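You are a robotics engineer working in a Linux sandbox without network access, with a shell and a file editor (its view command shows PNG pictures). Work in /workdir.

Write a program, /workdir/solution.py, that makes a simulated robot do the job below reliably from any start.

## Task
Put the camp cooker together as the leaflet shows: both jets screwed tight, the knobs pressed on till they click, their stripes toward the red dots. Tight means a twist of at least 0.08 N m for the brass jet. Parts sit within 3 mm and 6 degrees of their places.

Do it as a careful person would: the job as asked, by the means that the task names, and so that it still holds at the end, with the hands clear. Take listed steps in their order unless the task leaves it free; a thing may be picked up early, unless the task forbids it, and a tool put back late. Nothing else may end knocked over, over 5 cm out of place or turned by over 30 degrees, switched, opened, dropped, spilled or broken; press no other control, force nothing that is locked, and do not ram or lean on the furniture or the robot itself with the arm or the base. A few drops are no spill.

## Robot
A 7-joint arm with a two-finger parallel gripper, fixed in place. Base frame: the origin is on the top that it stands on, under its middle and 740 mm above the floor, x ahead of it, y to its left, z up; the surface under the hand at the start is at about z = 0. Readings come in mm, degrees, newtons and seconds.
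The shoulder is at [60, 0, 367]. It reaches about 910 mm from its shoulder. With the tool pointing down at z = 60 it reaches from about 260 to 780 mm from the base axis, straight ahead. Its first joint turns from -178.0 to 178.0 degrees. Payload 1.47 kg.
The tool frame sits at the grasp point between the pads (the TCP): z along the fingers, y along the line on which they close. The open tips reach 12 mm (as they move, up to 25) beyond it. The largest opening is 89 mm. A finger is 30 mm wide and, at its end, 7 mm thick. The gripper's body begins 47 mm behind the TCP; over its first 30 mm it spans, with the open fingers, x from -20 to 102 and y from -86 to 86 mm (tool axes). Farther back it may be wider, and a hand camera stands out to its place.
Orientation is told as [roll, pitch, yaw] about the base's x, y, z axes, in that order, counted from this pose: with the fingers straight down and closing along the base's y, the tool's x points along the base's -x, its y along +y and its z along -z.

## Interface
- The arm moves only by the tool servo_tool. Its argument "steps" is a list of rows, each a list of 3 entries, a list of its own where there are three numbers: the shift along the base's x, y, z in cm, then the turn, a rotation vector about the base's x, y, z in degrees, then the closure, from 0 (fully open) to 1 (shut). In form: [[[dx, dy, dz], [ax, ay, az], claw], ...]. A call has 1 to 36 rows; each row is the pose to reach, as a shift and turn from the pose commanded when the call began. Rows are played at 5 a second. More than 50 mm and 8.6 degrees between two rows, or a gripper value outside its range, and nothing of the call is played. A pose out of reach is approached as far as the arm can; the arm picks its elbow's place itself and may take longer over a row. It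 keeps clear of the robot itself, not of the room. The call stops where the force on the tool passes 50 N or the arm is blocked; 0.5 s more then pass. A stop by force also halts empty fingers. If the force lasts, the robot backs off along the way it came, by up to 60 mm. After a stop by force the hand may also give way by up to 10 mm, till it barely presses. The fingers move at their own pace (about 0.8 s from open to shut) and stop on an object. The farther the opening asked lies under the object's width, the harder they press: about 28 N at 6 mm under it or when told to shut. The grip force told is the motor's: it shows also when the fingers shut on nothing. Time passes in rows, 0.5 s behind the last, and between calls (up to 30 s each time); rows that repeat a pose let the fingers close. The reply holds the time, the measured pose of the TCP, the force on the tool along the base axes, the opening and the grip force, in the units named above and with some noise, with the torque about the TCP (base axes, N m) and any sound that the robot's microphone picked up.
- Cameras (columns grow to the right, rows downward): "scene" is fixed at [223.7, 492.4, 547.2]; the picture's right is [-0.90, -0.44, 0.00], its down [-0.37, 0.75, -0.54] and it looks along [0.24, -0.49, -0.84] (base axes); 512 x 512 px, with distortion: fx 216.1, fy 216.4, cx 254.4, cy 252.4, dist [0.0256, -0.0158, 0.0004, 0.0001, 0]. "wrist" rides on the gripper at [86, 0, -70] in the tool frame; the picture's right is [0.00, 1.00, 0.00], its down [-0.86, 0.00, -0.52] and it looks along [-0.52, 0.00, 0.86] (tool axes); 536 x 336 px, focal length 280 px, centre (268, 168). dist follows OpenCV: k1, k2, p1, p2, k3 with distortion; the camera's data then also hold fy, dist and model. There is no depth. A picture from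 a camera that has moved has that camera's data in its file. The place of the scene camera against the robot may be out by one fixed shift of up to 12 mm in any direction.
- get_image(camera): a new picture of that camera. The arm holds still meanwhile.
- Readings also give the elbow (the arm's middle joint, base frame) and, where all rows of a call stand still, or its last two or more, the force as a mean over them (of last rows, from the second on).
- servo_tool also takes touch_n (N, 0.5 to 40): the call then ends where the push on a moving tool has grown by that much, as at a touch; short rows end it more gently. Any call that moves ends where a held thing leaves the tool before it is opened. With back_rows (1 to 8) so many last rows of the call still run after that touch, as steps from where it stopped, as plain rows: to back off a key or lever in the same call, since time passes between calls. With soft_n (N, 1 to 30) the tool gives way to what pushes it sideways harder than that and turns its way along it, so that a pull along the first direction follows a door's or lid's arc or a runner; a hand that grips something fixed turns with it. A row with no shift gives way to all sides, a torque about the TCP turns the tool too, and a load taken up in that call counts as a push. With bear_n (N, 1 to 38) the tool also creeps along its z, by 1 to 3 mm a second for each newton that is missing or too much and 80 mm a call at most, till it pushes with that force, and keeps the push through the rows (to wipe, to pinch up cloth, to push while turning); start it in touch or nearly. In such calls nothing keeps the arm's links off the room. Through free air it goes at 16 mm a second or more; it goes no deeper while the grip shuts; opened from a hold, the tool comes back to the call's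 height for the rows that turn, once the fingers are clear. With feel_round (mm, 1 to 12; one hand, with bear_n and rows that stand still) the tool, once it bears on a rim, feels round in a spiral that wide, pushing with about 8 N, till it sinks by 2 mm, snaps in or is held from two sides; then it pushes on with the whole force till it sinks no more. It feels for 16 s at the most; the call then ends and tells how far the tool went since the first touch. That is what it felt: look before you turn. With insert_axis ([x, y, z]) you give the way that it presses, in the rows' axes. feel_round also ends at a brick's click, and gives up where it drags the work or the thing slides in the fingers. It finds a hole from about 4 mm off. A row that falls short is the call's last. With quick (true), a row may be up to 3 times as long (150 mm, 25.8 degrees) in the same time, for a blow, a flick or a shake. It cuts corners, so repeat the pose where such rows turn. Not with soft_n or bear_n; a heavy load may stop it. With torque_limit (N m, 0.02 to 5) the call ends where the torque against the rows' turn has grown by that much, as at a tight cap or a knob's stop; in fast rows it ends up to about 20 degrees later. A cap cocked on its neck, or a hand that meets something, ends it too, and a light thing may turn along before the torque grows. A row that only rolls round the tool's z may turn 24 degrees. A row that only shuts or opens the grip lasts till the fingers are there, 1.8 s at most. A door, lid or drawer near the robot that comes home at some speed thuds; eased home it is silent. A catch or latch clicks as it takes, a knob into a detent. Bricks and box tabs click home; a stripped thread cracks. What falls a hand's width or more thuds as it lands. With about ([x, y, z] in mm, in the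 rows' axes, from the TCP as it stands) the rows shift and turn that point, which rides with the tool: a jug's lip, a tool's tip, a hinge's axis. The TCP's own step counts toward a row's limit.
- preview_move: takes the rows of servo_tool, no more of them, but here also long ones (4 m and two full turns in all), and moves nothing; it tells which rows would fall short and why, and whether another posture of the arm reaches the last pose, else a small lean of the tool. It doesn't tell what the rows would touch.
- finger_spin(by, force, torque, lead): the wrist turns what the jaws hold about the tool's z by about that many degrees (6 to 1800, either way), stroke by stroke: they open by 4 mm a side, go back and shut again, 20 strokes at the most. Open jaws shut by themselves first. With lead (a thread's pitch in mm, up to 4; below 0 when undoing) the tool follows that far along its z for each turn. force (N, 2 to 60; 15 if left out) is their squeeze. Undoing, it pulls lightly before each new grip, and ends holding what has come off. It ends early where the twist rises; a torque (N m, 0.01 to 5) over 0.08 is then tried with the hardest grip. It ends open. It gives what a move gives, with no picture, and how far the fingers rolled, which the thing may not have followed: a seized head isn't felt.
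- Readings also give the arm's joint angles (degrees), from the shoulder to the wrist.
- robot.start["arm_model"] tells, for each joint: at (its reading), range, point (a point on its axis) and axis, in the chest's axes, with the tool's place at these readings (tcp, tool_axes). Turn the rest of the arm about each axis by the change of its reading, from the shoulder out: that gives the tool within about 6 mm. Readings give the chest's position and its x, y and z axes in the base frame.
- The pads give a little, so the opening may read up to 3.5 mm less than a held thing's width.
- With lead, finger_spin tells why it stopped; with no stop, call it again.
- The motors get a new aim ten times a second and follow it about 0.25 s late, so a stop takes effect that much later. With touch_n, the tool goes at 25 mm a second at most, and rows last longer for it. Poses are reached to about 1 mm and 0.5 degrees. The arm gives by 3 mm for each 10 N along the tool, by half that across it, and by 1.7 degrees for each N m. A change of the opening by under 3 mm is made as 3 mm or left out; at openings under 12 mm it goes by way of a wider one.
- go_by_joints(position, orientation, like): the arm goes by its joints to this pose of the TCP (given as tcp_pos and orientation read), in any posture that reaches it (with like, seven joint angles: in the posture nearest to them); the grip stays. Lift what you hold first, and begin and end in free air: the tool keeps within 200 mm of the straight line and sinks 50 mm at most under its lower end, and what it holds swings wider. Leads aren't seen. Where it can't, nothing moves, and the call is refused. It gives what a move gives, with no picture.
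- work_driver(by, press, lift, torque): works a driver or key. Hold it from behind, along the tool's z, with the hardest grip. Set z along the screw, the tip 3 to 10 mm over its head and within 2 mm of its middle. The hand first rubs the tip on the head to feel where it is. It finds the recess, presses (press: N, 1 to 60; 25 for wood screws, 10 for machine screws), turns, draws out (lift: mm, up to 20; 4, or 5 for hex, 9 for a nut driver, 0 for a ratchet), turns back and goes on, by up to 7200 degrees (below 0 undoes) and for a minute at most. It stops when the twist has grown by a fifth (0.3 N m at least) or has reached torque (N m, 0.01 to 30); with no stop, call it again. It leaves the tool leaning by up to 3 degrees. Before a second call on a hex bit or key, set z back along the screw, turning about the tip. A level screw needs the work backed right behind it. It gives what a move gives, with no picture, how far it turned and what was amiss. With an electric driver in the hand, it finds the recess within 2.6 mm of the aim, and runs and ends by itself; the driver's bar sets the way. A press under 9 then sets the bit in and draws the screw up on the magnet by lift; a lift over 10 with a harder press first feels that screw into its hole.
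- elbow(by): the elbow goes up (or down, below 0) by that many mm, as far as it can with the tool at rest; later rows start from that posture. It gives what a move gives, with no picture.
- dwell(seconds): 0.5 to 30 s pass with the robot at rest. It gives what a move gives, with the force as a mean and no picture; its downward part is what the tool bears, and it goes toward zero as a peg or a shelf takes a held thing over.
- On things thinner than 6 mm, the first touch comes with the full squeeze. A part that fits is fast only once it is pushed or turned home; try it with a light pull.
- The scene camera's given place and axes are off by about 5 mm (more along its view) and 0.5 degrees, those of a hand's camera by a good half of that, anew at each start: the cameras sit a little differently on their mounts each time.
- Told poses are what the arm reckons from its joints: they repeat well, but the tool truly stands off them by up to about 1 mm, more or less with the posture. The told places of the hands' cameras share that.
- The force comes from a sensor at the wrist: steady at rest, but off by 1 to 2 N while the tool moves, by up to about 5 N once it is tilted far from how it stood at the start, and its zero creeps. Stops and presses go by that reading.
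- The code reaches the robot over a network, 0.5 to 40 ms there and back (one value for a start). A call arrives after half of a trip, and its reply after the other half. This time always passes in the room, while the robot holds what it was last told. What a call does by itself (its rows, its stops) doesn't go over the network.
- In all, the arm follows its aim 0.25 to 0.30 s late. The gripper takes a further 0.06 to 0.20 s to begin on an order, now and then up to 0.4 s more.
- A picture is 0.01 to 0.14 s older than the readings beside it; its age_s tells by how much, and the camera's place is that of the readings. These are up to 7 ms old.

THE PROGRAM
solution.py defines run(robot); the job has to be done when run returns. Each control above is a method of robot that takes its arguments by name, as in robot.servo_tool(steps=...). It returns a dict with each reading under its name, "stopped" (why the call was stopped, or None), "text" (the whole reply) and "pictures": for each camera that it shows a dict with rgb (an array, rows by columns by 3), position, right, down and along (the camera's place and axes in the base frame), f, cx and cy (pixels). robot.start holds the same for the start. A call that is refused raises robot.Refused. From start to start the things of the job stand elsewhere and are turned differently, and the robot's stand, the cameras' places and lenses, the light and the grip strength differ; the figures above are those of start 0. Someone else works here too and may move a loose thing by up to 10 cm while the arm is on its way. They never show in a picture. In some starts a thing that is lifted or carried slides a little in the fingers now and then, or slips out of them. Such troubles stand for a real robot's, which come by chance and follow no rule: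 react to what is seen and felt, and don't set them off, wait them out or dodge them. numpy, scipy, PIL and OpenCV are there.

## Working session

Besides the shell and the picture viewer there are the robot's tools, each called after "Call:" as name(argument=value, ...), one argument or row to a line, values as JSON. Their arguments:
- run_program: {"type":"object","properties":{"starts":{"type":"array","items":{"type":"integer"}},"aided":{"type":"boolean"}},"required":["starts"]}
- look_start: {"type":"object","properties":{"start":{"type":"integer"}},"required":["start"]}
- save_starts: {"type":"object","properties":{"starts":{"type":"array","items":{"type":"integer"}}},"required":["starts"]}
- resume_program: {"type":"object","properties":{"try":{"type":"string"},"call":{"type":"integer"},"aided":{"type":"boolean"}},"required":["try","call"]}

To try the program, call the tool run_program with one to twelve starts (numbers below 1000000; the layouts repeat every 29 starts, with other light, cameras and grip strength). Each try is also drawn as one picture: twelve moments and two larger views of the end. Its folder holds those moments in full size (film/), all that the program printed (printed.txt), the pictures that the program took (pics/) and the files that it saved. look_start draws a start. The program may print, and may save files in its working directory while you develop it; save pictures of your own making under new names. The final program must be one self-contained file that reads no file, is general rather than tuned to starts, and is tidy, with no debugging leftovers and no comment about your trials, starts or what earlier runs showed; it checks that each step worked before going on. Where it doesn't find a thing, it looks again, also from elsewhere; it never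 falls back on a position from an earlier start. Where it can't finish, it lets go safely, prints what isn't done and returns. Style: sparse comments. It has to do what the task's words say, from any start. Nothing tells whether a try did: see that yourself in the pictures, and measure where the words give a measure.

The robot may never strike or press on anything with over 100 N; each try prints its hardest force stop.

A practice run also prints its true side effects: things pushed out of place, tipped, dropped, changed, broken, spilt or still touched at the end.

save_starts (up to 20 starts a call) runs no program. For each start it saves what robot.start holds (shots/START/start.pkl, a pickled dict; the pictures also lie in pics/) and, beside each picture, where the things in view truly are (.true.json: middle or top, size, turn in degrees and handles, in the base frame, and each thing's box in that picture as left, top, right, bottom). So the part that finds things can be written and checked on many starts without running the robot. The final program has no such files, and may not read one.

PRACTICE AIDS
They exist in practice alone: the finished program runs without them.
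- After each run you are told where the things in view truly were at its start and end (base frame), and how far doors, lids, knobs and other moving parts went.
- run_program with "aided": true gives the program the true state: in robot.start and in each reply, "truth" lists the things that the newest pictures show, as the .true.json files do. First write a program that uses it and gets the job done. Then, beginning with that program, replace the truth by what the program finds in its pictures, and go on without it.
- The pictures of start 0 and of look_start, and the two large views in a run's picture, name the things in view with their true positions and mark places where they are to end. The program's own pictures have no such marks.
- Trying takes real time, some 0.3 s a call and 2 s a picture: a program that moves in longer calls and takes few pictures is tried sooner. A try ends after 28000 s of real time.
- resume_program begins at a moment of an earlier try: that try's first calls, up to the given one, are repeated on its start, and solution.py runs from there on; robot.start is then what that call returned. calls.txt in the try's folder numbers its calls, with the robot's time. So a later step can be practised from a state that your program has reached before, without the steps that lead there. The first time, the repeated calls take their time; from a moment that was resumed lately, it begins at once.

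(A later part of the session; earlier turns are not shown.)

```bash
cd /workdir && wc -l src/* && cat build.sh
```

```text
  231 src/a_arm.py
  157 src/b_view.py
   95 src/c_shapes.py
   61 src/d_case.py
  112 src/e_parts.py
   93 src/f_find.py
  145 src/f_stray.py
  181 src/g_room.py
  104 src/g_stray.py
  568 src/h_job.py
 1747 total
#!/bin/bash
# usage: build.sh [extra.py]  -> solution.py
cd /workdir; cat src/[a-z]_*.py $1 > solution.py; python3 -c "import solution"
```

```bash
cd /workdir && cat src/h_job.py
```

```text
# ---------------------------------------------------------------- the job

STEPS = ([(kind, upright(x, y, z, yaw)) for kinds, y, z, yaw in (
    ((JET, JET), BURNER_Y, 69, 0), ((DISH, DISH), BURNER_Y, DECK, 0), (RINGS, BURNER_Y, 57.3, 0), (CAPS, BURNER_Y, 84.7, 0),
    ((SUPPORT, SUPPORT), BURNER_Y, DECK, 0), ((KNOB, KNOB), SPINDLE_Y, 57.5, 90)) for kind, x in zip(kinds, SIDES)]
    + [(SHIELD, upright(x, y, DECK, yaw)) for x, y, yaw in SLOTS])
OFFSETS = np.array([(x, y, 0) for x in np.arange(-4, 4.1, 0.4) for y in np.arange(-5.2, 5.3, 0.4)])
# A load: its kind, its frame in the tool's, its width, and the pose in which it was taken.
Load = namedtuple('Load', 'kind held width source')


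class Job:
    def __init__(self, robot):
        self.robot, self.arm = robot, Arm(robot)
        self.mount, self.case, self.leaflet = np.zeros(9), None, None
        self.loose, self.table, self.rack = [], [], []
        self.todo, self.done = list(STEPS), []
        self.load, self.astray, self.lost, self.fresh = None, None, True, False

    def look(self):
        view = View(self.robot.get_image(camera='wrist')['pictures']['wrist'], self.arm.tool, self.arm.width)
        view.correct(self.mount)
        return view

    def blocks(self, without=None):
        rows = [np.array(STAND_BLOCKS, float)] + [blocks_at(RACK_BLOCKS, frame) for frame in self.rack]
        rows += [blocks_at(part.kind.blocks, part.frame) for part in self.loose if part is not without]
        if self.case:
            rows += [blocks_at(CASE_BLOCKS, self.case)] + [blocks_at(kind.blocks, self.case * seat) for kind, seat in self.done]
        if self.leaflet:
            rows.append(blocks_at(LEAFLET_BLOCKS, self.leaflet))
        return np.vstack(rows)

    def missing(self):
        """The kinds of the parts whose places aren't known."""
        kinds = [kind for kind, _ in self.todo]
        known = [part.kind for part in (*self.loose, self.load) if part]
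        return [kind for kind in kinds if kinds.count(kind) > known.count(kind)]

    def travel(self, goal):
        """A load goes slowly, low and over bare table, so that it comes to no harm if it slips."""
        arm, load, blocks = self.arm, self.load, self.blocks()
        centre, points, gait = np.zeros(3), hand_points(max(arm.width, 89 * (1 - arm.claw))), EMPTY
        if load:
            centre, points = load.held.place(BODIES[load.kind].middle), np.vstack([points, load.held.place(load.kind.points)])
            gait = LADEN._replace(berth=LADEN.berth + max(load.kind.half))
        elif self.astray is not None:
            blocks = np.vstack([blocks, (*self.astray[:2], 0, 0, 0, 110, ground(self.case, self.astray) + 85)])
        gait = gait._replace(floor=max([gait.floor] + [kind.height + 30 for kind in self.missing()]))
        arm.glide(route(arm.pose, eased(goal), centre, points, blocks, gait), gait.step)

    # ------------------------------------------------------------ looking round

    def look_round(self):
        """Pictures of the whole table from above: an outer arc and an inner one."""
        arm, views = self.arm, []
        side = 1 if polar(arm.tool.p)[1] < 0 else -1
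        arm.follow(rise(arm.pose, 370))
        for radius, z, lean, bearings in ((470, 370, -28, np.linspace(-76, 76, 5)), (390, 330, -5, np.linspace(70, -70, 5))):
            for bearing in side * bearings:
                arm.hop(Pose(from_polar(radius, bearing, z), bearing, lean))
                views.append(self.look())
        return views

    def look_at(self, point):
        """Close pictures of a point from several sides."""
        bearing, views = polar(point)[1], []
        for heading, lean, height in ((100, -10, 170), (0, -20, 190), (0, 10, 130), (-100, -10, 170)):
            R = axes(bearing + heading, lean)
            camera, sight = R @ [86, 0, -70], R @ [-0.39, 0, 0.93]
            pose = Pose(point + sight * (height + camera[2]) / sight[2] - camera, bearing + heading, lean)
            self.travel(raised(pose, max(clear_height(pose, hand_points(89), self.blocks(), EMPTY) - pose.p[2], 0)))
            views.append(self.look())
        return views

    def look_at_case(self, case):
        """The pictures also tell how the camera sits on its mount."""
        views = self.look_at(case.p + DECK * UP)
        found = [(view, frame) for view in views for frame, merit in [find_case([view], [case])] if merit > 0.25]
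        if len(found) < 3:
            raise Trouble('the cooker does not show clearly')
        views, frames = zip(*found)
        self.case, self.mount = calibrate(case_shape, frames, views)
        return list(views)

    def survey(self):
        """Finds the cooker, the leaflet and the parts that are still to be fitted."""
        self.arm.jaws(89)
        views = self.look_round()
        case, merit = find_case(views, [self.case] if self.case else [])
        if merit < 0.2:
            raise Trouble('the cooker was not found')
        settled = self.mount.any() and close_to(case, self.case, 5, 1.5)
        self.case = self.case if settled else case
        self.leaflet = self.find_leaflet(TopView(views, (250, -500), (850, 500)))
        if not settled:
            views += self.look_at_case(case)
            for view in views:
                view.correct(self.mount)
        top = TopView(views, (-150, -750), (850, 750))
        self.loose = find_parts(top, [kind for kind, _ in self.todo], self.open_table(top))
        self.table += [part.frame.p for part in self.loose] + [self.case.p]
        if self.leaflet:
            self.table += list(self.leaflet.place([(-200, 60, 0), (200, 60, 0)]))
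        self.rack += [part.frame for part in self.loose if part.kind is SHIELD]
        self.lost, self.fresh = False, True
        if len(self.loose) == len(self.todo):
            self.astray = None

    def find_leaflet(self, top):
        x = top.points[..., 0]
        peaks = top.peaks(LEAFLET, 1, (x > 400) & (x < 680) & self.open_table(top, leaflet=False))
        return peaks[0][1] if peaks else self.leaflet

    def open_table(self, top, leaflet=True):
        points = np.insert(top.points, 2, 0, axis=-1)
        taken = np.all(np.abs(self.case.local(points)[..., :2]) < [186, 110], axis=-1)
        taken |= (points[..., 0] < 130) & (np.abs(points[..., 1] - 42) < 167)
        if leaflet and self.leaflet:
            x, y, _ = np.moveaxis(self.leaflet.local(points), -1, 0)
            taken |= (np.abs(x) < 212) & (y > 0)
        return ~taken

    def find_again(self, part, view):
        """Where the part is now; it may have been moved a little way."""
        kind = part.kind
        frame, share = fit(kind.shape, part.frame, [view], (5, 5, 0, 0, 0, 6 * bool(kind.symmetry)), (10, 7, 5, 3, 2, 1.5))
        if share > 0.6 and (kind is not KNOB or stripe_light(frame, [view]) > 0.4):
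            return frame
        if kind is SHIELD:
            if share > 0.3 and (self.fresh or share > 0.4 and close_to(part.frame, frame, 3.5, 1.5)):
                return frame
            raise Lost('the shields are not where they were')
        top = TopView([view], part.frame.p[:2] - 190, part.frame.p[:2] + 190)
        others = [other.frame.p for other in self.loose if other is not part]
        found = [new.frame for new in find_parts(top, [kind] * 4, self.open_table(top))
                 if all(np.linalg.norm((new.frame.p - p)[:2]) > 15 for p in others)]
        if not found:
            raise Lost(f'the {kind.name} is not where it was')
        return min(found, key=lambda frame: np.linalg.norm(frame.p - part.frame.p))

    def spot(self, views, point, reach):
        (kind, seat), known = self.todo[0], self.loose + [Part(kind, self.case * seat) for kind, seat in self.done]
        return find_stray(kind, views, point, reach, self.case, known, self.case * seat)

    def seek(self, kind, point):
        """Looks closely round a point, and again where the part seems to lie; returns (merit, frame, views)."""
        for reach in (210, 40):
            views = self.look_at(point * [1, 1, 0] + (ground(self.case, point) + 10) * UP)
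            merit, frame = self.spot(views, point, reach)
            point, before = frame.place(BODIES[kind].middle) if frame else point, point
            if np.linalg.norm((point - before)[:2]) < 45:
                break
        return merit, frame, views

    def search(self, kind):
        """Finds a part that has fallen or gone missing, however it lies; one that stands ready is noted as loose."""
        self.arm.jaws(89)
        merit, frame, views = (0, None, []) if self.astray is None else self.seek(kind, self.astray)
        if merit < 1.25:
            _, guess = self.spot(self.look_round(), np.array([300.0, 0, 0]), 700)
            if guess:
                merit, frame, views = max((merit, frame, views), self.seek(kind, guess.p), key=lambda found: found[0])
        if merit < 0.8:
            raise Trouble(f'no {kind.name} was found')
        self.astray, rest = frame.place(BODIES[kind].middle), RACK_FLOOR * (kind is SHIELD)
        if frame.tilt < 9 and abs(frame.p[2] - rest) < 3.5:
            self.loose.append(Part(kind, measure(kind, upright(*frame.p[:2], rest, frame.yaw), views)[0]))
            self.astray = None
        return frame

    # ------------------------------------------------------------ taking a part

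    def choose(self, kind, seat):
        parts = [part for part in self.loose if part.kind is kind]
        plans = [plan_seating(part, seat, self.blocks(part)) for part in parts]
        if min(plan.cost for plan in plans) > 2 * DETOUR and kind is not SHIELD:
            plans += [plan_detour(part, seat, self.blocks(part), self.table) for part in parts]
        plan = min(plans, key=lambda plan: plan.cost)
        if plan.hold is None and kind is SHIELD:
            raise Lost('there is no clear way to move a shield')
        return plan

    def approach(self, kind, seat):
        """Stands over a part of the kind, and returns a plan that fits where the part is seen now."""
        for _ in range(4):
            plan = self.choose(kind, seat)
            if plan.hold is None:
                return plan
            self.arm.claw = 1 - (plan.hold.width + kind.slack) / 89
            pose = grasp_pose(plan.hold, plan.part.frame, plan.take, plan.lean)
            self.travel(side_look(plan.part.frame) if kind is SHIELD else raised(pose, 65))
            part = Part(kind, self.find_again(plan.part, self.look()))
            self.loose = [part if other is plan.part else other for other in self.loose]
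            if close_to(plan.part.frame, part.frame, 8, 10):
                return plan._replace(part=part)
        raise Trouble(f'the {kind.name} is seen in a different place each time')

    def take(self, plan):
        kind, pose = plan.part.kind, grasp_pose(plan.hold, plan.part.frame, plan.take, plan.lean)
        if kind is SHIELD:
            self.travel(raised(pose, 70))
        self.arm.line(raised(pose, kind.height - plan.hold.tips + 8))
        self.grip(plan)

    def shut(self, kind, frame, width, tolerance=2.5):
        """Shuts the fingers on a part at the frame."""
        arm = self.arm
        arm.jaws(80 * (width > 80))
        arm.play([arm.pose])
        if abs(arm.width - width) > tolerance:
            raise Trouble(f'the {kind.name} was not gripped')
        self.load = Load(kind, arm.tool.inverse() * frame, arm.width, arm.pose)

    def grip(self, plan):
        """Goes down over the part, grips it, sees how it sits in the fingers and lifts it."""
        arm, (kind, before) = self.arm, plan.part
        pose = grasp_pose(plan.hold, before, plan.take, plan.lean)
        self.loose, self.astray, self.fresh = [part for part in self.loose if part is not plan.part], before.p, False
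        if arm.touch(pose, 3):
            raise Lost(f'something is in the way of the {kind.name}')
        self.shut(kind, before, plan.hold.width)
        view = self.look()
        after, share = fit(kind.shape, before, [view], (1, 1, 0, 0, 0, 2 * bool(kind.symmetry)), (6, 4, 3, 2, 1.5))
        first, second, meant = view.tool.local(before.p), view.tool.local(after.p), tool_at(pose).inverse() * before
        x, _, z = first if share < 0.6 else second if abs(second[0] - first[0]) > 1.5 else (first + second) / 2
        self.load = self.load._replace(held=arm.tool.inverse() * view.tool * Frame(np.array([x, meant.p[1], z]), meant.R))
        away = max(0, 8 - gap(np.array(STAND_BLOCKS, float), before.place(kind.points)))
        arm.line(raised(shifted(pose, away * unit(polar(pose.p)[1])), 26 if kind is SHIELD else 5), 8)

    def let_go(self):
        """Opens a little and draws back upward; returns the frame at which the part was left."""
        arm, load = self.arm, self.load
        frame, self.load = arm.tool * load.held, None
        self.astray = frame.place(BODIES[load.kind].middle)
        arm.jaws(load.width + load.kind.slack)
        top = frame.place(load.kind.points)[:, 2].max()
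        arm.play(straight(arm.pose, raised(arm.pose, max(top + 6 - lowest(arm.pose, hand_points(arm.width)), 0)), 10))
        return frame

    def set_down(self, pose):
        self.travel(raised(pose, 40))
        self.arm.touch(raised(pose, -4), 3)
        return self.let_go()

    # ------------------------------------------------------------ fitting a part

    def pose_at(self, seat, heading, lean):
        """The tool's pose, near the given heading and lean, that stands the held part at the seat."""
        kind, held = self.load.kind, self.load.held
        R = axes(heading, lean) @ held.R
        lean -= np.degrees(np.arcsin(R[:, 2] @ unit(heading)))
        if kind.symmetry:
            heading -= wrap(Frame(seat.p, R).yaw - seat.yaw, kind.symmetry)
        return Pose(seat.p - axes(heading, lean) @ held.p, heading, lean)

    def holding(self):
        return self.load is not None and self.arm.width > self.load.width - 2.5

    def check_load(self, view):
        """The part may have slid down or swung aside in the fingers."""
        load, tool = self.load, self.arm.tool
        if not self.holding():
            raise Trouble(f'the {load.kind.name} slipped out of the fingers')
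        pads = upright(*tool.place([0, 0, 15]), self.arm.pose.heading)
        frame, share = fit(load.kind.shape, tool * load.held, [view], (0, 1, 4, 0, 0, 0), (8, 6, 4, 3, 2, 1.5), pads)
        _, aside, slide = (frame.p - tool.place(load.held.p)) @ pads.R
        change = pads.R @ [0, aside * (share > 0.5), slide * (slide < -1)]
        self.load = load._replace(held=shifted(load.held, change @ tool.R))

    def check_case(self, view):
        start = upright(*self.case.p[:2], 0, self.case.yaw)
        case, share = fit(case_shape, start, [view], (3, 3, 0.5, 0.05, 0.05, 0.5), (8, 5, 3, 2, 1.5))
        if share < 0.28:
            found, merit = find_case([view])
            case = found if merit > 0.15 else start
        self.case = case

    def sink(self, aim):
        """Goes down till the held part rests, giving way to a sloping mouth; returns the tool's height over the aim."""
        arm, calm = self.arm, self.arm.force
        for _ in range(5):
            if not arm.touch(raised(aim, -6), 1.0, 3.0):
                raise Trouble(f'the {self.load.kind.name} meets nothing at its seat')
            height, push = arm.tool.p[2] - aim.p[2], (arm.force - calm) * [1, 1, 0]
            if not 2 < height < self.load.kind.entry - 1.2 or np.linalg.norm(push) < 0.7:
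                break
            aim = aim._replace(p=arm.tool.p - height * UP + 0.8 * push / np.linalg.norm(push))
            arm.follow([raised(aim, height)] * 2)
        return height

    def lower(self, pose):
        """Lowers the held part into its seat; where it catches, tries the likeliest offset not yet tried."""
        arm, kind = self.arm, self.load.kind
        R = turn('z', pose.heading)
        likely = np.exp(-0.5 * ((OFFSETS / [1.5, 2.5 if kind is SHIELD else 1.2, 1]) ** 2).sum(1))
        height = kind.entry + 7
        for _ in range(16):
            aim = shifted(pose, R @ OFFSETS[likely.argmax()])
            arm.line(raised(aim, height))
            caught = self.sink(aim)
            if caught < min(kind.entry / 2, 5):
                return
            reached = (arm.tool.p - pose.p) @ R
            likely *= 1 - 0.9 * np.exp(-0.5 * (((OFFSETS - reached) / [0.8, 1.5 if kind is SHIELD else 0.8, np.inf]) ** 2).sum(1))
            height = max(caught, kind.entry) + 3
            arm.follow([raised(arm.pose, height - caught)])
        raise Trouble(f'the {kind.name} does not go into its seat')

    def thread(self, pose):
        """Feels the held part onto its stud or spindle."""
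        arm, kind = self.arm, self.load.kind
        for offset in ((0, 0), (3, 0), (-3, 0), (0, 3), (0, -3)):
            arm.line(shifted(pose, turn('z', pose.heading) @ [*offset, kind.entry + 4]), 8)
            found = arm.feel()
            if not self.holding():
                raise Trouble(f'the {kind.name} slipped out of the fingers')
            height = arm.tool.p[2] - pose.p[2]
            if found and -4 < height < 5.5 or arm.touch(raised(arm.pose, kind.entry + 4 - height), 1.5, 8):
                return
        raise Trouble(f'the {kind.name} does not go onto its seat')

    def screw(self, place):
        """Grips the jet by its top, so that the fingertips stay off the burner as it goes down."""
        arm, self.load, self.astray = self.arm, None, place.p
        for tips in (9, 7.5, 6.5, 6.5, 6.5):
            arm.jaws(25)
            arm.line(Pose(np.array([*arm.pose.p[:2], place.p[2] + tips + finger_reach(16)]), arm.pose.heading, 0.0))
            reply = arm.read(self.robot.finger_spin(by=720, lead=1.0, torque=0.12))
            arm.aim, arm.claw = arm.tool, 1 - arm.width / 89
            if 'twist' in (reply['stopped'] or ''):
                self.note_done()
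                arm.jaws(34)
                return arm.follow(rise(arm.pose, arm.pose.p[2] + 40))
        raise Trouble('the jet does not get tight')

    def press(self):
        """Presses the knob on; if no click was heard, a light pull tells whether it is fast."""
        arm, pose = self.arm, self.arm.pose
        for depth in range(1, 20):
            if 'snap' in arm.heard or arm.force[2] > 41 or arm.play([raised(pose, -depth)]):
                break
        arm.line(pose, 4)
        if 'snap' not in arm.heard and not arm.touch(raised(pose, 8), 1, 6):
            raise Trouble('the knob does not click')

    def note_done(self):
        self.done.append(self.todo.pop(0))
        self.astray = None

    def seat(self, plan, seat):
        arm, kind = self.arm, plan.part.kind
        heading = plan.seat.yaw + plan.leave + plan.hold.heading
        self.travel(raised(self.pose_at(self.case * seat, heading, plan.lean), kind.entry + 20))
        view = self.look()
        self.check_load(view)
        self.check_case(view)
        arm.heard, place = '', self.case * seat
        (self.thread if kind in (JET, KNOB) else self.lower)(self.pose_at(place, heading, plan.lean))
        if kind is JET:
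            return self.screw(place)
        if kind is KNOB:
            self.press()
        self.let_go()
        self.note_done()
        if kind is SHIELD:
            self.travel(side_look(place))
        else:
            arm.follow(rise(arm.pose, arm.pose.p[2] + 35))
        if kind is not KNOB and not self.looks_seated(kind, place, self.look()):
            self.todo.insert(0, self.done.pop())
            self.astray = place.p
            raise Trouble(f'the {kind.name} does not seem to sit in its place')

    @staticmethod
    def looks_seated(kind, place, view):
        frame, share = fit(kind.shape, place, [view], (3, 3, 0, 0, 0, 4 * bool(kind.symmetry)), (8, 5, 3, 2, 1.5))
        least, most = (0.25, 5) if kind is SHIELD else (0.4, 2.7)
        return share > least and close_to(place, frame, most, 5)

    # ------------------------------------------------------------ setting a fallen part right

    def load_points(self):
        return np.vstack([hand_points(self.arm.width), self.load.held.place(BODIES[self.load.kind].corners)])

    def leave_on_table(self, lean, turned):
        pose = plan_rest(self.arm.tool.p, lean, turned, self.load_points(), self.blocks(), self.table)
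        if pose is None:
            raise Trouble('there is no free spot on the table')
        self.travel(raised(pose, 45)._replace(lean=max(lean, -10)))
        arm, over = self.arm, self.arm.pose
        if lean < -30:
            arm.hop(over)
        arm.line(raised(pose, 20))
        arm.touch(raised(pose, -4))
        self.let_go()
        arm.line(raised(over, 30))

    def stand_up(self, part):
        arm, regrip = self.arm, plan_regrip(part, self.blocks())
        if regrip.pose is None:
            return self.drag(part)
        arm.claw = 1 - (regrip.width + 14) / 89
        self.travel(raised(regrip.pose, BODIES[part.kind].size / 2 + 15))
        if arm.touch(regrip.pose, 2) and arm.tool.p[2] > regrip.pose.p[2] + 2.5:
            raise Trouble(f'something is in the way of the fallen {part.kind.name}')
        self.shut(*part, regrip.width, 5)
        if arm.touch(raised(arm.pose, 12), 3, 10):
            self.let_go()
            raise Trouble(f'the fallen {part.kind.name} is caught')
        self.leave_on_table(regrip.lean, regrip.twist)

    def drag(self, part):
        """Draws a part away from what it lies against or too close to."""
        arm, (pose, way) = self.arm, plan_drag(part, self.blocks())
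        arm.claw = 1.0
        self.travel(raised(pose, 30))
        arm.touch(raised(pose, -8), 1.5, 3)
        arm.wipe(shifted(arm.pose, way))
        arm.follow(rise(arm.pose, arm.pose.p[2] + 70))
        self.astray = part.frame.place(BODIES[part.kind].middle) + way

    def move_clear(self, part):
        self.loose, self.astray = [other for other in self.loose if other is not part], part.frame.p
        self.arm.jaws(89)
        merit, frame, _ = self.seek(part.kind, part.frame.p)
        if merit < 0.8:
            raise Lost(f'the {part.kind.name} is not where it was')
        self.drag(Part(part.kind, frame))

    def take_by_edges(self, frame, pose, side):
        """The fingers open only just wide enough, so one first sweeps the bead along while the other rides over the plate."""
        arm, to_bead = self.arm, side * unit(pose.heading + 90)
        low = shifted(pose, 2.8 * UP + 4 * to_bead)._replace(roll=-2.0 * side)
        self.travel(raised(low, 15))
        arm.touch(low, 1.5, 3)
        arm.line(shifted(low, -7 * to_bead), 2)
        arm.line(shifted(pose, 4 * UP - 0.5 * to_bead), 2)
        arm.touch(raised(arm.pose, -8), 1, 3)
        arm.line(raised(arm.pose, 0.8))
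        self.shut(SHIELD, frame, 85)
        arm.line(raised(arm.pose, 12), 3)

    def lean_on_wall(self):
        """Leans the shield that is held by its edges against the cooker, with its bead hooked over the slot's rim."""
        arm, pose, out = self.arm, wall_pose(self.case), self.case.R[:, 0]
        uphill = -6 * tool_at(pose).R[:, 1]
        self.travel(shifted(pose, 25 * UP + 20 * out))
        arm.line(shifted(pose, uphill + 8 * out), 5)
        arm.touch(shifted(pose, uphill - 8 * out), 1, 2)
        arm.touch(shifted(arm.pose, out - uphill), 1, 3)
        self.load, self.astray = None, self.case.place([WALL + 15, WALL_Y, 0])
        arm.jaws(89)
        arm.line(shifted(arm.pose, 30 * out + 2 * UP), 3)
        arm.line(Pose(arm.pose.p + 110 * UP, pose.heading, 0.0))

    def take_leaning(self, frame, seat):
        """Pushes the shield upright by its bead, stands it clear of the wall and takes a deep grip; returns the plan."""
        arm, out = self.arm, self.case.R[:, 0]
        bead, foot = (upright(*frame.place(z * UP)[:2], 0, frame.yaw) for z in (82, 0))
        plan = plan_seating(Part(SHIELD, shifted(foot, 25 * out)), seat, self.blocks())
        if plan.hold is None:
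            raise Trouble('there is no room to grip the leaning shield')

        def pose(place, tips):
            return grasp_pose(plan.hold._replace(tips=tips), place, plan.take, plan.lean)

        arm.claw = 1 - 22 / 89
        self.travel(pose(bead, 100))
        arm.touch(pose(bead, SLOT_TOP + 2), 1.5, 3)
        arm.line(pose(shifted(foot, 7 * out), SLOT_TOP + 3), 3)
        arm.line(pose(foot, SLOT_TOP + 3), 3)
        arm.jaws(14)
        arm.touch(pose(foot, 63), 1.5, 3)
        self.shut(SHIELD, foot, 6)
        arm.line(pose(foot, 67), 3)
        arm.line(pose(plan.part.frame, 67), 5)
        arm.touch(pose(plan.part.frame, 59), 1, 2)
        self.load = None
        arm.jaws(15)
        self.grip(plan)
        return plan

    def rescue_shield(self, frame, seat):
        """Does the next thing that a fallen shield needs to get clear, lean against the cooker, and be seated from there."""
        foot, top = self.case.local(frame.place([0 * UP, 82 * UP]))
        if frame.tilt < 30 and top[0] < WALL < foot[0] - 16 and max(abs(foot[1] - WALL_Y), abs(top[1] - WALL_Y)) < 25:
            return self.seat(self.take_leaning(frame, self.case * seat), seat)
        cost, pose, side = plan_edge_grip(frame, self.blocks())
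        if abs(frame.tilt - 89) > 6 or cost == np.inf:
            return self.drag(Part(SHIELD, frame))
        self.take_by_edges(frame, pose, side)
        if side < 0:
            return self.leave_on_table(0.0, 100 * np.sign(twist(pose) or 1))
        self.lean_on_wall()

    def rescue(self, kind, seat):
        frame, place = self.search(kind), self.case * seat
        off = place.inverse() * frame
        if self.astray is None:
            return
        in_place = np.linalg.norm(off.p[:2]) < 3.5 and off.tilt < 8 and abs(wrap(off.yaw, kind.symmetry or 1)) < 6
        if in_place and kind is JET and off.p[2] < 5.5:
            self.arm.claw = 1 - 25 / 89
            self.travel(Pose(place.p + 50 * UP, polar(place.p)[1], 0.0))
            self.screw(place)
        elif in_place and kind not in (JET, KNOB) and off.p[2] < 3:
            self.note_done()
        elif kind is SHIELD:
            self.rescue_shield(frame, seat)
        else:
            self.stand_up(Part(kind, frame))

    # ------------------------------------------------------------ the order of work

    def advance(self):
        """Does the next thing that the next part needs."""
        kind, seat = self.todo[0]
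        if self.lost:
            return self.survey()
        if self.astray is not None or all(part.kind is not kind for part in self.loose):
            return self.rescue(kind, seat)
        place = self.case * seat
        plan = self.approach(kind, place)
        if plan.hold is None:
            return self.move_clear(plan.part)
        self.take(plan)
        if plan.seat is place:
            return self.seat(plan, seat)
        frame = self.set_down(self.pose_at(plan.seat, plan.seat.yaw + plan.leave + plan.hold.heading, plan.lean))
        self.loose, self.astray = self.loose + [Part(kind, upright(*frame.p[:2], 0, frame.yaw))], None

    def free_hand(self):
        """After a trouble: puts back what is held, or notes where it fell, and rises."""
        arm = self.arm
        arm.untangle()
        if self.holding():
            arm.play(rise(arm.pose, arm.pose.p[2] + 10))
            self.set_down(self.load.source)
        elif self.load:
            self.astray, self.load = arm.tool.place(self.load.held.p), None
        elif arm.claw == 1:
            arm.jaws(arm.width + 12)
        arm.play(rise(arm.pose, arm.pose.p[2] + 50 * (arm.pose.p[2] < 200)))


def run(robot):
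    job, trouble, attempts = Job(robot), None, 0
    while job.todo and attempts < 14:
        left = len(job.todo)
        try:
            if trouble:
                job.free_hand()
            trouble = None
            job.advance()
        except (Trouble, robot.Refused) as error:
            trouble = error
            job.lost |= isinstance(error, Lost)
        attempts = 0 if len(job.todo) < left else attempts + 1
    try:
        job.free_hand()
        job.arm.follow(rise(job.arm.pose, 300))
    except (Trouble, robot.Refused):
        job.arm.jaws(89)
    if job.todo:
        print('Not done:', ', '.join(kind.name for kind, _ in job.todo), f'({trouble})' if trouble else '')
```

```bash
cd /workdir && cat src/a_arm.py src/b_view.py
```

```text
"""Assemble the camp cooker with the hand's camera and the wrist's force sensor.

Lengths are in mm and angles in degrees. A tool pose is a point, a heading (the side
that the hand's camera stands out to), a lean about the closing line, toward the camera,
and a roll to the side.
"""
from collections import namedtuple

import cv2
import numpy as np
from scipy.ndimage import gaussian_filter1d
from scipy.optimize import least_squares
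from scipy.sparse import diags
from scipy.sparse.csgraph import dijkstra
from scipy.spatial.transform import Rotation

UP = np.array([0.0, 0.0, 1.0])
SHOULDER = np.array([60.0, 0.0, 367.0])
POST = np.array([-110.0, 160.0, 0.0])
Pose = namedtuple('Pose', 'p heading lean roll', defaults=[0.0])


class Trouble(Exception):
    """A step did not work."""


class Lost(Trouble):
    """Things are not where they were seen."""


class Frame(namedtuple('Frame', 'p R')):
    """A place and its axes."""

    def place(self, points):
        return np.asarray(points, float) @ self.R.T + self.p

    def local(self, points):
        return (np.asarray(points, float) - self.p) @ self.R

    def __mul__(self, other):
        return Frame(self.place(other.p), self.R @ other.R)

    def inverse(self):
        return Frame(-self.p @ self.R, self.R.T)

    @property
    def yaw(self):
        return np.degrees(np.arctan2(self.R[1, 0], self.R[0, 0]))

    @property
    def tilt(self):
        return np.degrees(np.arccos(min(self.R[2, 2], 1.0)))


def upright(x, y, z=0.0, yaw=0.0):
    return Frame(np.array([x, y, z], float), turn('z', yaw))


def close_to(a, b, shift, swing):
    change = a.inverse() * b
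    return np.linalg.norm(change.p) < shift and abs(change.yaw) < swing


def wrap(angle, period=360.0):
    return (angle + period / 2) % period - period / 2


def turn(axis, angle):
    return Rotation.from_euler(axis, angle, degrees=True).as_matrix()


def unit(angle):
    return np.array([np.cos(np.radians(angle)), np.sin(np.radians(angle)), 0.0])


def axes(heading, lean, roll=0.0):
    return turn('ZYX', [heading, lean, roll]) @ np.diag([1.0, -1.0, -1.0])


def polar(p):
    x, y = p[0] - SHOULDER[0], p[1]
    return np.hypot(x, y), np.degrees(np.arctan2(y, x))


def from_polar(radius, bearing, z):
    return SHOULDER * [1, 1, 0] + radius * unit(bearing) + z * UP


def twist(pose):
    """The roll of the last joint that a pose needs, roughly."""
    return wrap(pose.heading - polar(pose.p)[1])


def raised(pose, dz):
    return shifted(pose, dz * UP)


def shifted(pose, way):
    return pose._replace(p=pose.p + way)


def wrist_point(pose):
    """Where the sixth joint stands when the elbow is upright."""
    z = tool_at(pose).R[:, 2]
    top = pose.p - 247 * z
    out = unit(polar(top)[1])
    out = out - z * (out @ z)
    return top - 76 * out / np.linalg.norm(out)


def strain(pose):
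    """By how much a pose is too near or too far, bends the wrist back, or brings the elbow too close to the stand's post."""
    wrist, z = wrist_point(pose), tool_at(pose).R[:, 2]
    (radius, bearing), span = polar(wrist), np.linalg.norm(wrist - SHOULDER)
    rise = np.arctan2(wrist[2] - SHOULDER[2], radius) + np.arccos(np.clip((span ** 2 - 34700) / (595 * span), -1, 1))
    elbow = from_polar(298 * np.cos(rise), bearing, SHOULDER[2] + 298 * np.sin(rise))
    tool_pitch, forearm_pitch = (np.degrees(np.arctan2(way @ unit(bearing), -way[2])) for way in (z, wrist - elbow))
    return max(0.0, 146 - radius, span - 625, (125 - np.linalg.norm((elbow - POST)[:2])) / 2, 5 * (tool_pitch - forearm_pitch - 66))


def eased(pose):
    """The pose, shifted outward or inward till the arm takes it without strain."""
    step = unit(polar(pose.p)[1]) * (3 if polar(wrist_point(pose))[0] < 380 else -3)
    for _ in range(100):
        if strain(pose) == 0:
            break
        pose = shifted(pose, step)
    return pose


def tool_at(pose):
    return Frame(pose.p, axes(*pose[1:]))


def pose_of(tool):
    return Pose(tool.p.copy(), *Rotation.from_matrix(tool.R @ np.diag([1, -1, -1])).as_euler('ZYX', degrees=True))


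def straight(a, b, step):
    swing = wrap(np.subtract(b[1:], a[1:]))
    n = int(max(np.linalg.norm(b.p - a.p) / step, np.abs(swing).sum() / 8)) + 1
    return [Pose(a.p + (b.p - a.p) * t, *(a[1:] + swing * t)) for t in np.arange(1, n + 1) / n]


class Arm:
    """Plays absolute poses, keeping track of the pose that is commanded."""

    def __init__(self, robot):
        self.robot = robot
        self.claw, self.heard = 0.0, ''
        self.read(robot.start)
        self.aim = self.tool

    def read(self, reply):
        self.tool = Frame(np.array(reply['tcp_pos'], float), turn('xyz', reply['orientation']) @ np.diag([-1.0, 1.0, -1.0]))
        self.width, self.joints = reply['width'], np.array(reply['joint angles'], float)
        self.force = np.array(reply['wrist_force'], float)
        self.heard += str(reply.get('heard', ''))
        return reply

    @property
    def pose(self):
        return pose_of(self.aim)

    def play(self, poses, **options):
        """Returns why the arm stopped, or None."""
        tools = [tool_at(pose) for pose in poses]
        for first in range(0, len(tools), 36):
            rows = [[((tool.p - self.aim.p) / 10).tolist(), Rotation.from_matrix(tool.R @ self.aim.R.T).as_rotvec(degrees=True).tolist(),
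                     self.claw] for tool in tools[first:first + 36]]
            reply = self.read(self.robot.servo_tool(steps=rows, **options))
            self.aim = tools[first + len(rows) - 1]
            if reply['stopped'] or 'out of reach' in reply['text']:
                self.aim = self.tool
                return reply['stopped'] or 'out of reach'
        return None

    def follow(self, poses):
        stopped = self.play(poses)
        if stopped:
            raise Trouble(stopped)

    def line(self, goal, step=20.0):
        self.follow(straight(self.pose, goal, step) + [goal])

    def touch(self, goal, step=2.0, force=4.0):
        """Moves toward the goal, and tells whether something was in the way."""
        return self.play(straight(self.pose, goal, step), touch_n=force) is not None

    def wipe(self, goal):
        """Moves to the goal while bearing down lightly."""
        self.play(straight(self.pose, goal, 3), bear_n=6)
        self.aim = self.tool

    def feel(self):
        """Bears down lightly and feels round for a hole; tells whether it found one."""
        rows = [[[0, 0, 0], [0, 0, 0], self.claw]] * 2
        reply = self.read(self.robot.servo_tool(steps=rows, bear_n=9, feel_round=4, insert_axis=[0, 0, -1]))
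        self.aim = self.tool
        return 'sank' in (reply['stopped'] or '')

    def hop(self, pose, like=None):
        """Goes by the joints, so that the elbow ends upright."""
        orientation = Rotation.from_matrix(tool_at(pose).R @ np.diag([-1, 1, -1])).as_euler('xyz', degrees=True)
        like = like or [polar(pose.p)[1], -20, 0, 140, 0, 50, -twist(pose)]
        reply = self.read(self.robot.go_by_joints(position=pose.p.tolist(), orientation=orientation.tolist(), like=like))
        self.aim = self.tool if reply['stopped'] else tool_at(pose)
        if reply['stopped']:
            raise Trouble(reply['stopped'])
        self.follow([pose])

    def glide(self, way, step):
        """Follows a way round the robot; the elbow sags sideways in a swing, and is set upright again."""
        rows = [row for a, b in zip([self.pose] + way, way) for row in straight(a, b, step)]
        while rows:
            swung = [abs(polar(row.p)[1] - polar(self.aim.p)[1]) > 35 for row in rows]
            count = swung.index(True) + 1 if any(swung) else len(rows)
            self.follow(rows[:count])
            rows, (first, second, third, *rest) = rows[count:], self.joints.tolist()
            if abs(third) > 14:
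                self.hop(self.pose, [first + third, second, 0, *rest])

    def untangle(self):
        """Brings the arm back to its usual posture if it has left it."""
        if abs(self.joints[2]) > 35 or abs(self.joints[4]) > 85 or self.pose.lean < -35:
            self.play(rise(self.pose, 200))
            self.hop(eased(Pose(self.tool.p * [1, 1, 0] + 240 * UP, polar(self.tool.p)[1], 0.0)))

    def jaws(self, opening):
        self.claw = float(np.clip(1 - opening / 89.0, 0, 1))
        self.play([self.pose])


# ---------------------------------------------------------------- pictures

def finger_reach(opening):
    """How far the fingertips reach beyond the TCP."""
    return np.sqrt(55.0 ** 2 - ((opening - 18) / 2) ** 2) - 30


class View:
    """One picture of the hand's camera, and what is read from it."""

    def __init__(self, picture, tool, opening):
        self.rgb = cv2.GaussianBlur(picture['rgb'].astype(np.float32), (0, 0), 0.6)
        self.rgb *= np.clip(155 / (np.percentile(self.rgb[..., 1], 90) + 1), 0.8, 6)
        R = np.column_stack([picture[k] for k in ('right', 'down', 'along')])
        self.told = Frame(np.array(picture['position'], float), Rotation.from_matrix(R).as_matrix())
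        self.wrist = Frame(tool.p, np.column_stack([turn('z', polar(tool.p)[1])[:, :2], tool.R[:, 2]]))
        self.camera, self.tool, self.told_tool = self.told, tool, tool
        self.f, self.centre = picture['f'], np.array([picture['cx'], picture['cy']]) - 0.5
        self.opening = opening
        self.correct(np.zeros(9))

    def correct(self, mount):
        """Applies the camera's shift and turn on its mount and the wrist's error, and masks the fingers."""
        self.tool, camera = (nudged(f, np.r_[0, 0, 0, mount[6:]], self.wrist) for f in (self.told_tool, self.told))
        self.camera = nudged(camera, mount[:6], camera)
        self.free = np.zeros(self.rgb.shape[:2], np.float32)
        self.free[4:-4, 4:-4] = 1
        inner, tip = self.opening / 2, finger_reach(self.opening)
        margin = 0.7 if mount.any() else 3.0
        for side in (-1, 1):
            corners = [(x * (15 + margin), side * (inner + y), tip + z) for x in (-1, 1)
                       for y, z in ((-margin, margin), (7 + margin, margin), (16 + margin, -20), (-margin, -60), (34, -60))]
            hull = cv2.convexHull(self.project(self.tool.place(corners)).round().astype(np.int32))
            cv2.fillConvexPoly(self.free, hull, 0)

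    def project(self, points):
        q = self.camera.local(points)
        return q[..., :2] / np.maximum(q[..., 2:], 1.0) * self.f + self.centre

    def on_plane(self, pixels, z):
        rays = np.insert((np.asarray(pixels) - self.centre) / self.f, 2, 1, axis=-1) @ self.camera.R.T
        return self.camera.p + rays * ((z - self.camera.p[2]) / np.minimum(rays[..., 2:], -1e-3))

    @staticmethod
    def sample(image, pixels, mode=cv2.INTER_LINEAR):
        maps = np.resize(pixels.astype(np.float32), (pixels.size // 8192 + 1, min(pixels.size // 2 + 1, 4096), 2))
        values = cv2.remap(image, maps, None, mode).reshape(-1, *image.shape[2:])
        return values[:pixels.size // 2].reshape(pixels.shape[:-1] + image.shape[2:])

    def sees(self, points):
        return self.sample(self.free, self.project(points), cv2.INTER_NEAREST) > 0

    def edges(self, rows, reach):
        """Looks across each model edge for the picture's edge: its pixel, normal and strength."""
        points, outward, along, polarity = rows[:, :3], rows[:, 3:6], rows[:, 6:9], rows[:, 9:]
        at = self.project(points)
        normal = (self.project(points + 0.1 * along) - at)[:, ::-1] * [-1, 1]
        normal /= np.linalg.norm(normal, axis=1, keepdims=True) + 1e-9
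        normal *= np.where(((self.project(points + 0.1 * outward) - at) * normal).sum(1, keepdims=True) < 0, -1, 1)
        offsets = np.arange(-reach - 1, reach + 1.01, 0.5)
        profile = self.sample(self.rgb, at[:, None] + offsets[:, None] * normal[:, None], cv2.INTER_CUBIC)
        step, offsets = profile[:, 2:] - profile[:, :-2], offsets[1:-1]
        slope = np.where(polarity == 0, np.sqrt((step ** 2).mean(2)), polarity * step.mean(2))
        peak = (slope[:, 1:-1] >= slope[:, 2:]) & (slope[:, 1:-1] > slope[:, :-2])
        merit = peak * np.sqrt(np.maximum(slope[:, 1:-1], 0)) * np.exp(-0.7 * (offsets[1:-1] / reach) ** 2)
        k = merit.argmax(1) + 1
        a, b, c = (slope[np.arange(len(k)), k + i] for i in (-1, 0, 1))
        found = at + normal * (offsets[k] + np.clip(0.25 * (a - c) / (a - 2 * b + c - 1e-6), -0.5, 0.5))[:, None]
        return found, normal, b * (merit.max(1) > 0)


def moved(rows, frame):
    return np.column_stack([frame.place(rows[:, :3]), rows[:, 3:6] @ frame.R.T, rows[:, 6:9] @ frame.R.T, rows[:, 9]])


def match(view, shape, frame, reach, masked=True):
    """The shape's points that have an edge near, their misses in pixels, the misses' gradients, and the count in view."""
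    rows = moved(shape(frame.local(view.camera.p)), frame)
    rows = rows[view.sees(rows[:, :3]) | (not masked)]
    found, normal, strength = view.edges(rows, reach)
    keep = (strength > 5) & ((view.sample(view.free, found, cv2.INTER_NEAREST) > 0) | (not masked))
    points, found, normal = rows[keep, :3], found[keep], normal[keep]
    q = view.camera.local(points)
    gradient = np.column_stack([normal, -(normal * q[:, :2]).sum(1) / q[:, 2]]) * view.f / q[:, 2:]
    return points, ((view.project(points) - found) * normal).sum(1), gradient @ view.camera.R.T, len(rows)


def lever(points, gradient, centre, R):
    """How the misses change with a shift and a turn about the centre, along the axes R."""
    return np.column_stack([gradient @ R, np.radians(np.cross(points - centre, gradient) @ R)])


def robust_step(jacobian, miss, scale, spread, taken):
    step = np.zeros(len(spread))
    stiffness = (0.3 + scale) ** 2 / np.maximum(spread, 1e-4) ** 2
    for i in range(6):
        weighted = jacobian.T / (1 + ((miss + jacobian @ step) / (scale * (3, 2, 1)[min(i, 2)])) ** 2) ** 2
        step = -np.linalg.solve(weighted @ jacobian + np.diag(stiffness), weighted @ miss + stiffness * taken)
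    return step


def nudged(frame, step, pivot):
    R = Rotation.from_rotvec(pivot.R @ step[3:], degrees=True).as_matrix()
    return Frame(pivot.p + pivot.R @ step[:3] + R @ (frame.p - pivot.p), R @ frame.R)


def agreement(shape, frame, views):
    """The share of the shape's visible edges that the pictures show where they should be."""
    found = [match(view, shape, frame, 1.5) for view in views]
    return sum((np.abs(m[1]) < 0.9).sum() for m in found) / max(sum(m[3] for m in found), 12)


def fit(shape, frame, views, spread, reaches=(5, 3, 2, 1.5, 1.5), pivot=None):
    """Moves the shape onto the pictures' edges; spread tells how free each shift and turn is."""
    pivot, taken, start = pivot or frame, np.zeros(6), frame
    for reach in reaches:
        points, miss, gradient = (np.concatenate(part) for part in list(zip(*(match(v, shape, frame, reach) for v in views)))[:3])
        centre = pivot.p + pivot.R @ taken[:3]
        taken = taken + robust_step(lever(points, gradient, centre, pivot.R), miss, reach / 3, np.array(spread, float), taken)
        frame = nudged(start, taken, pivot)
    return frame, agreement(shape, frame, views)


def calibrate(shape, frames, views):
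    """Finds the camera's error on its mount, and the shape's place, from where each view alone puts the shape."""
    spread = np.array([20, 20, 0.3, 1e-3, 1e-3, 5, 3, 3, 3, 0.3, 0.3, 0.3, 0.2, 0.2, 0.7])
    start = upright(*frames[0].p[:2], 0, frames[0].yaw)
    models = [shape(alone.local(view.camera.p))[:, :3] for view, alone in zip(views, frames)]
    models = [model[view.sees(alone.place(model))] for view, alone, model in zip(views, frames, models)]
    pixels = [view.project(alone.place(model)) for view, alone, model in zip(views, frames, models)]

    def apply(x):
        for view in views:
            view.correct(x[6:])
        return nudged(start, x[:6], start)

    def misses(x):
        frame = apply(x * spread)
        return np.concatenate([x] + [0.1 * (v.project(frame.place(m)) - u).ravel() for v, m, u in zip(views, models, pixels)])

    taken = least_squares(misses, np.zeros(15), max_nfev=8).x * spread
    for reach in (4, 4, 3, 2, 1.5, 1.5):
        frame, jacobians, offsets = apply(taken), [], []
        for view in views:
            points, miss, gradient, _ = match(view, shape, frame, reach)
            jacobians.append(np.column_stack([lever(points, gradient, frame.p, start.R),
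                                              -lever(points, gradient, *view.camera),
                                              -lever(points, gradient, *view.wrist)[:, 3:]]))
            offsets.append(miss)
            points, miss, gradient, _ = match(view, open_fingers, view.tool, reach, masked=False)
            jacobians.append(np.pad(-lever(points, gradient, *view.camera), ((0, 0), (6, 3))))
            offsets.append(miss)
        taken = taken + robust_step(np.vstack(jacobians), np.concatenate(offsets), reach / 3, spread, taken)
    frame = apply(taken)
    return upright(*frame.p[:2], 0, frame.yaw), taken[6:]
```

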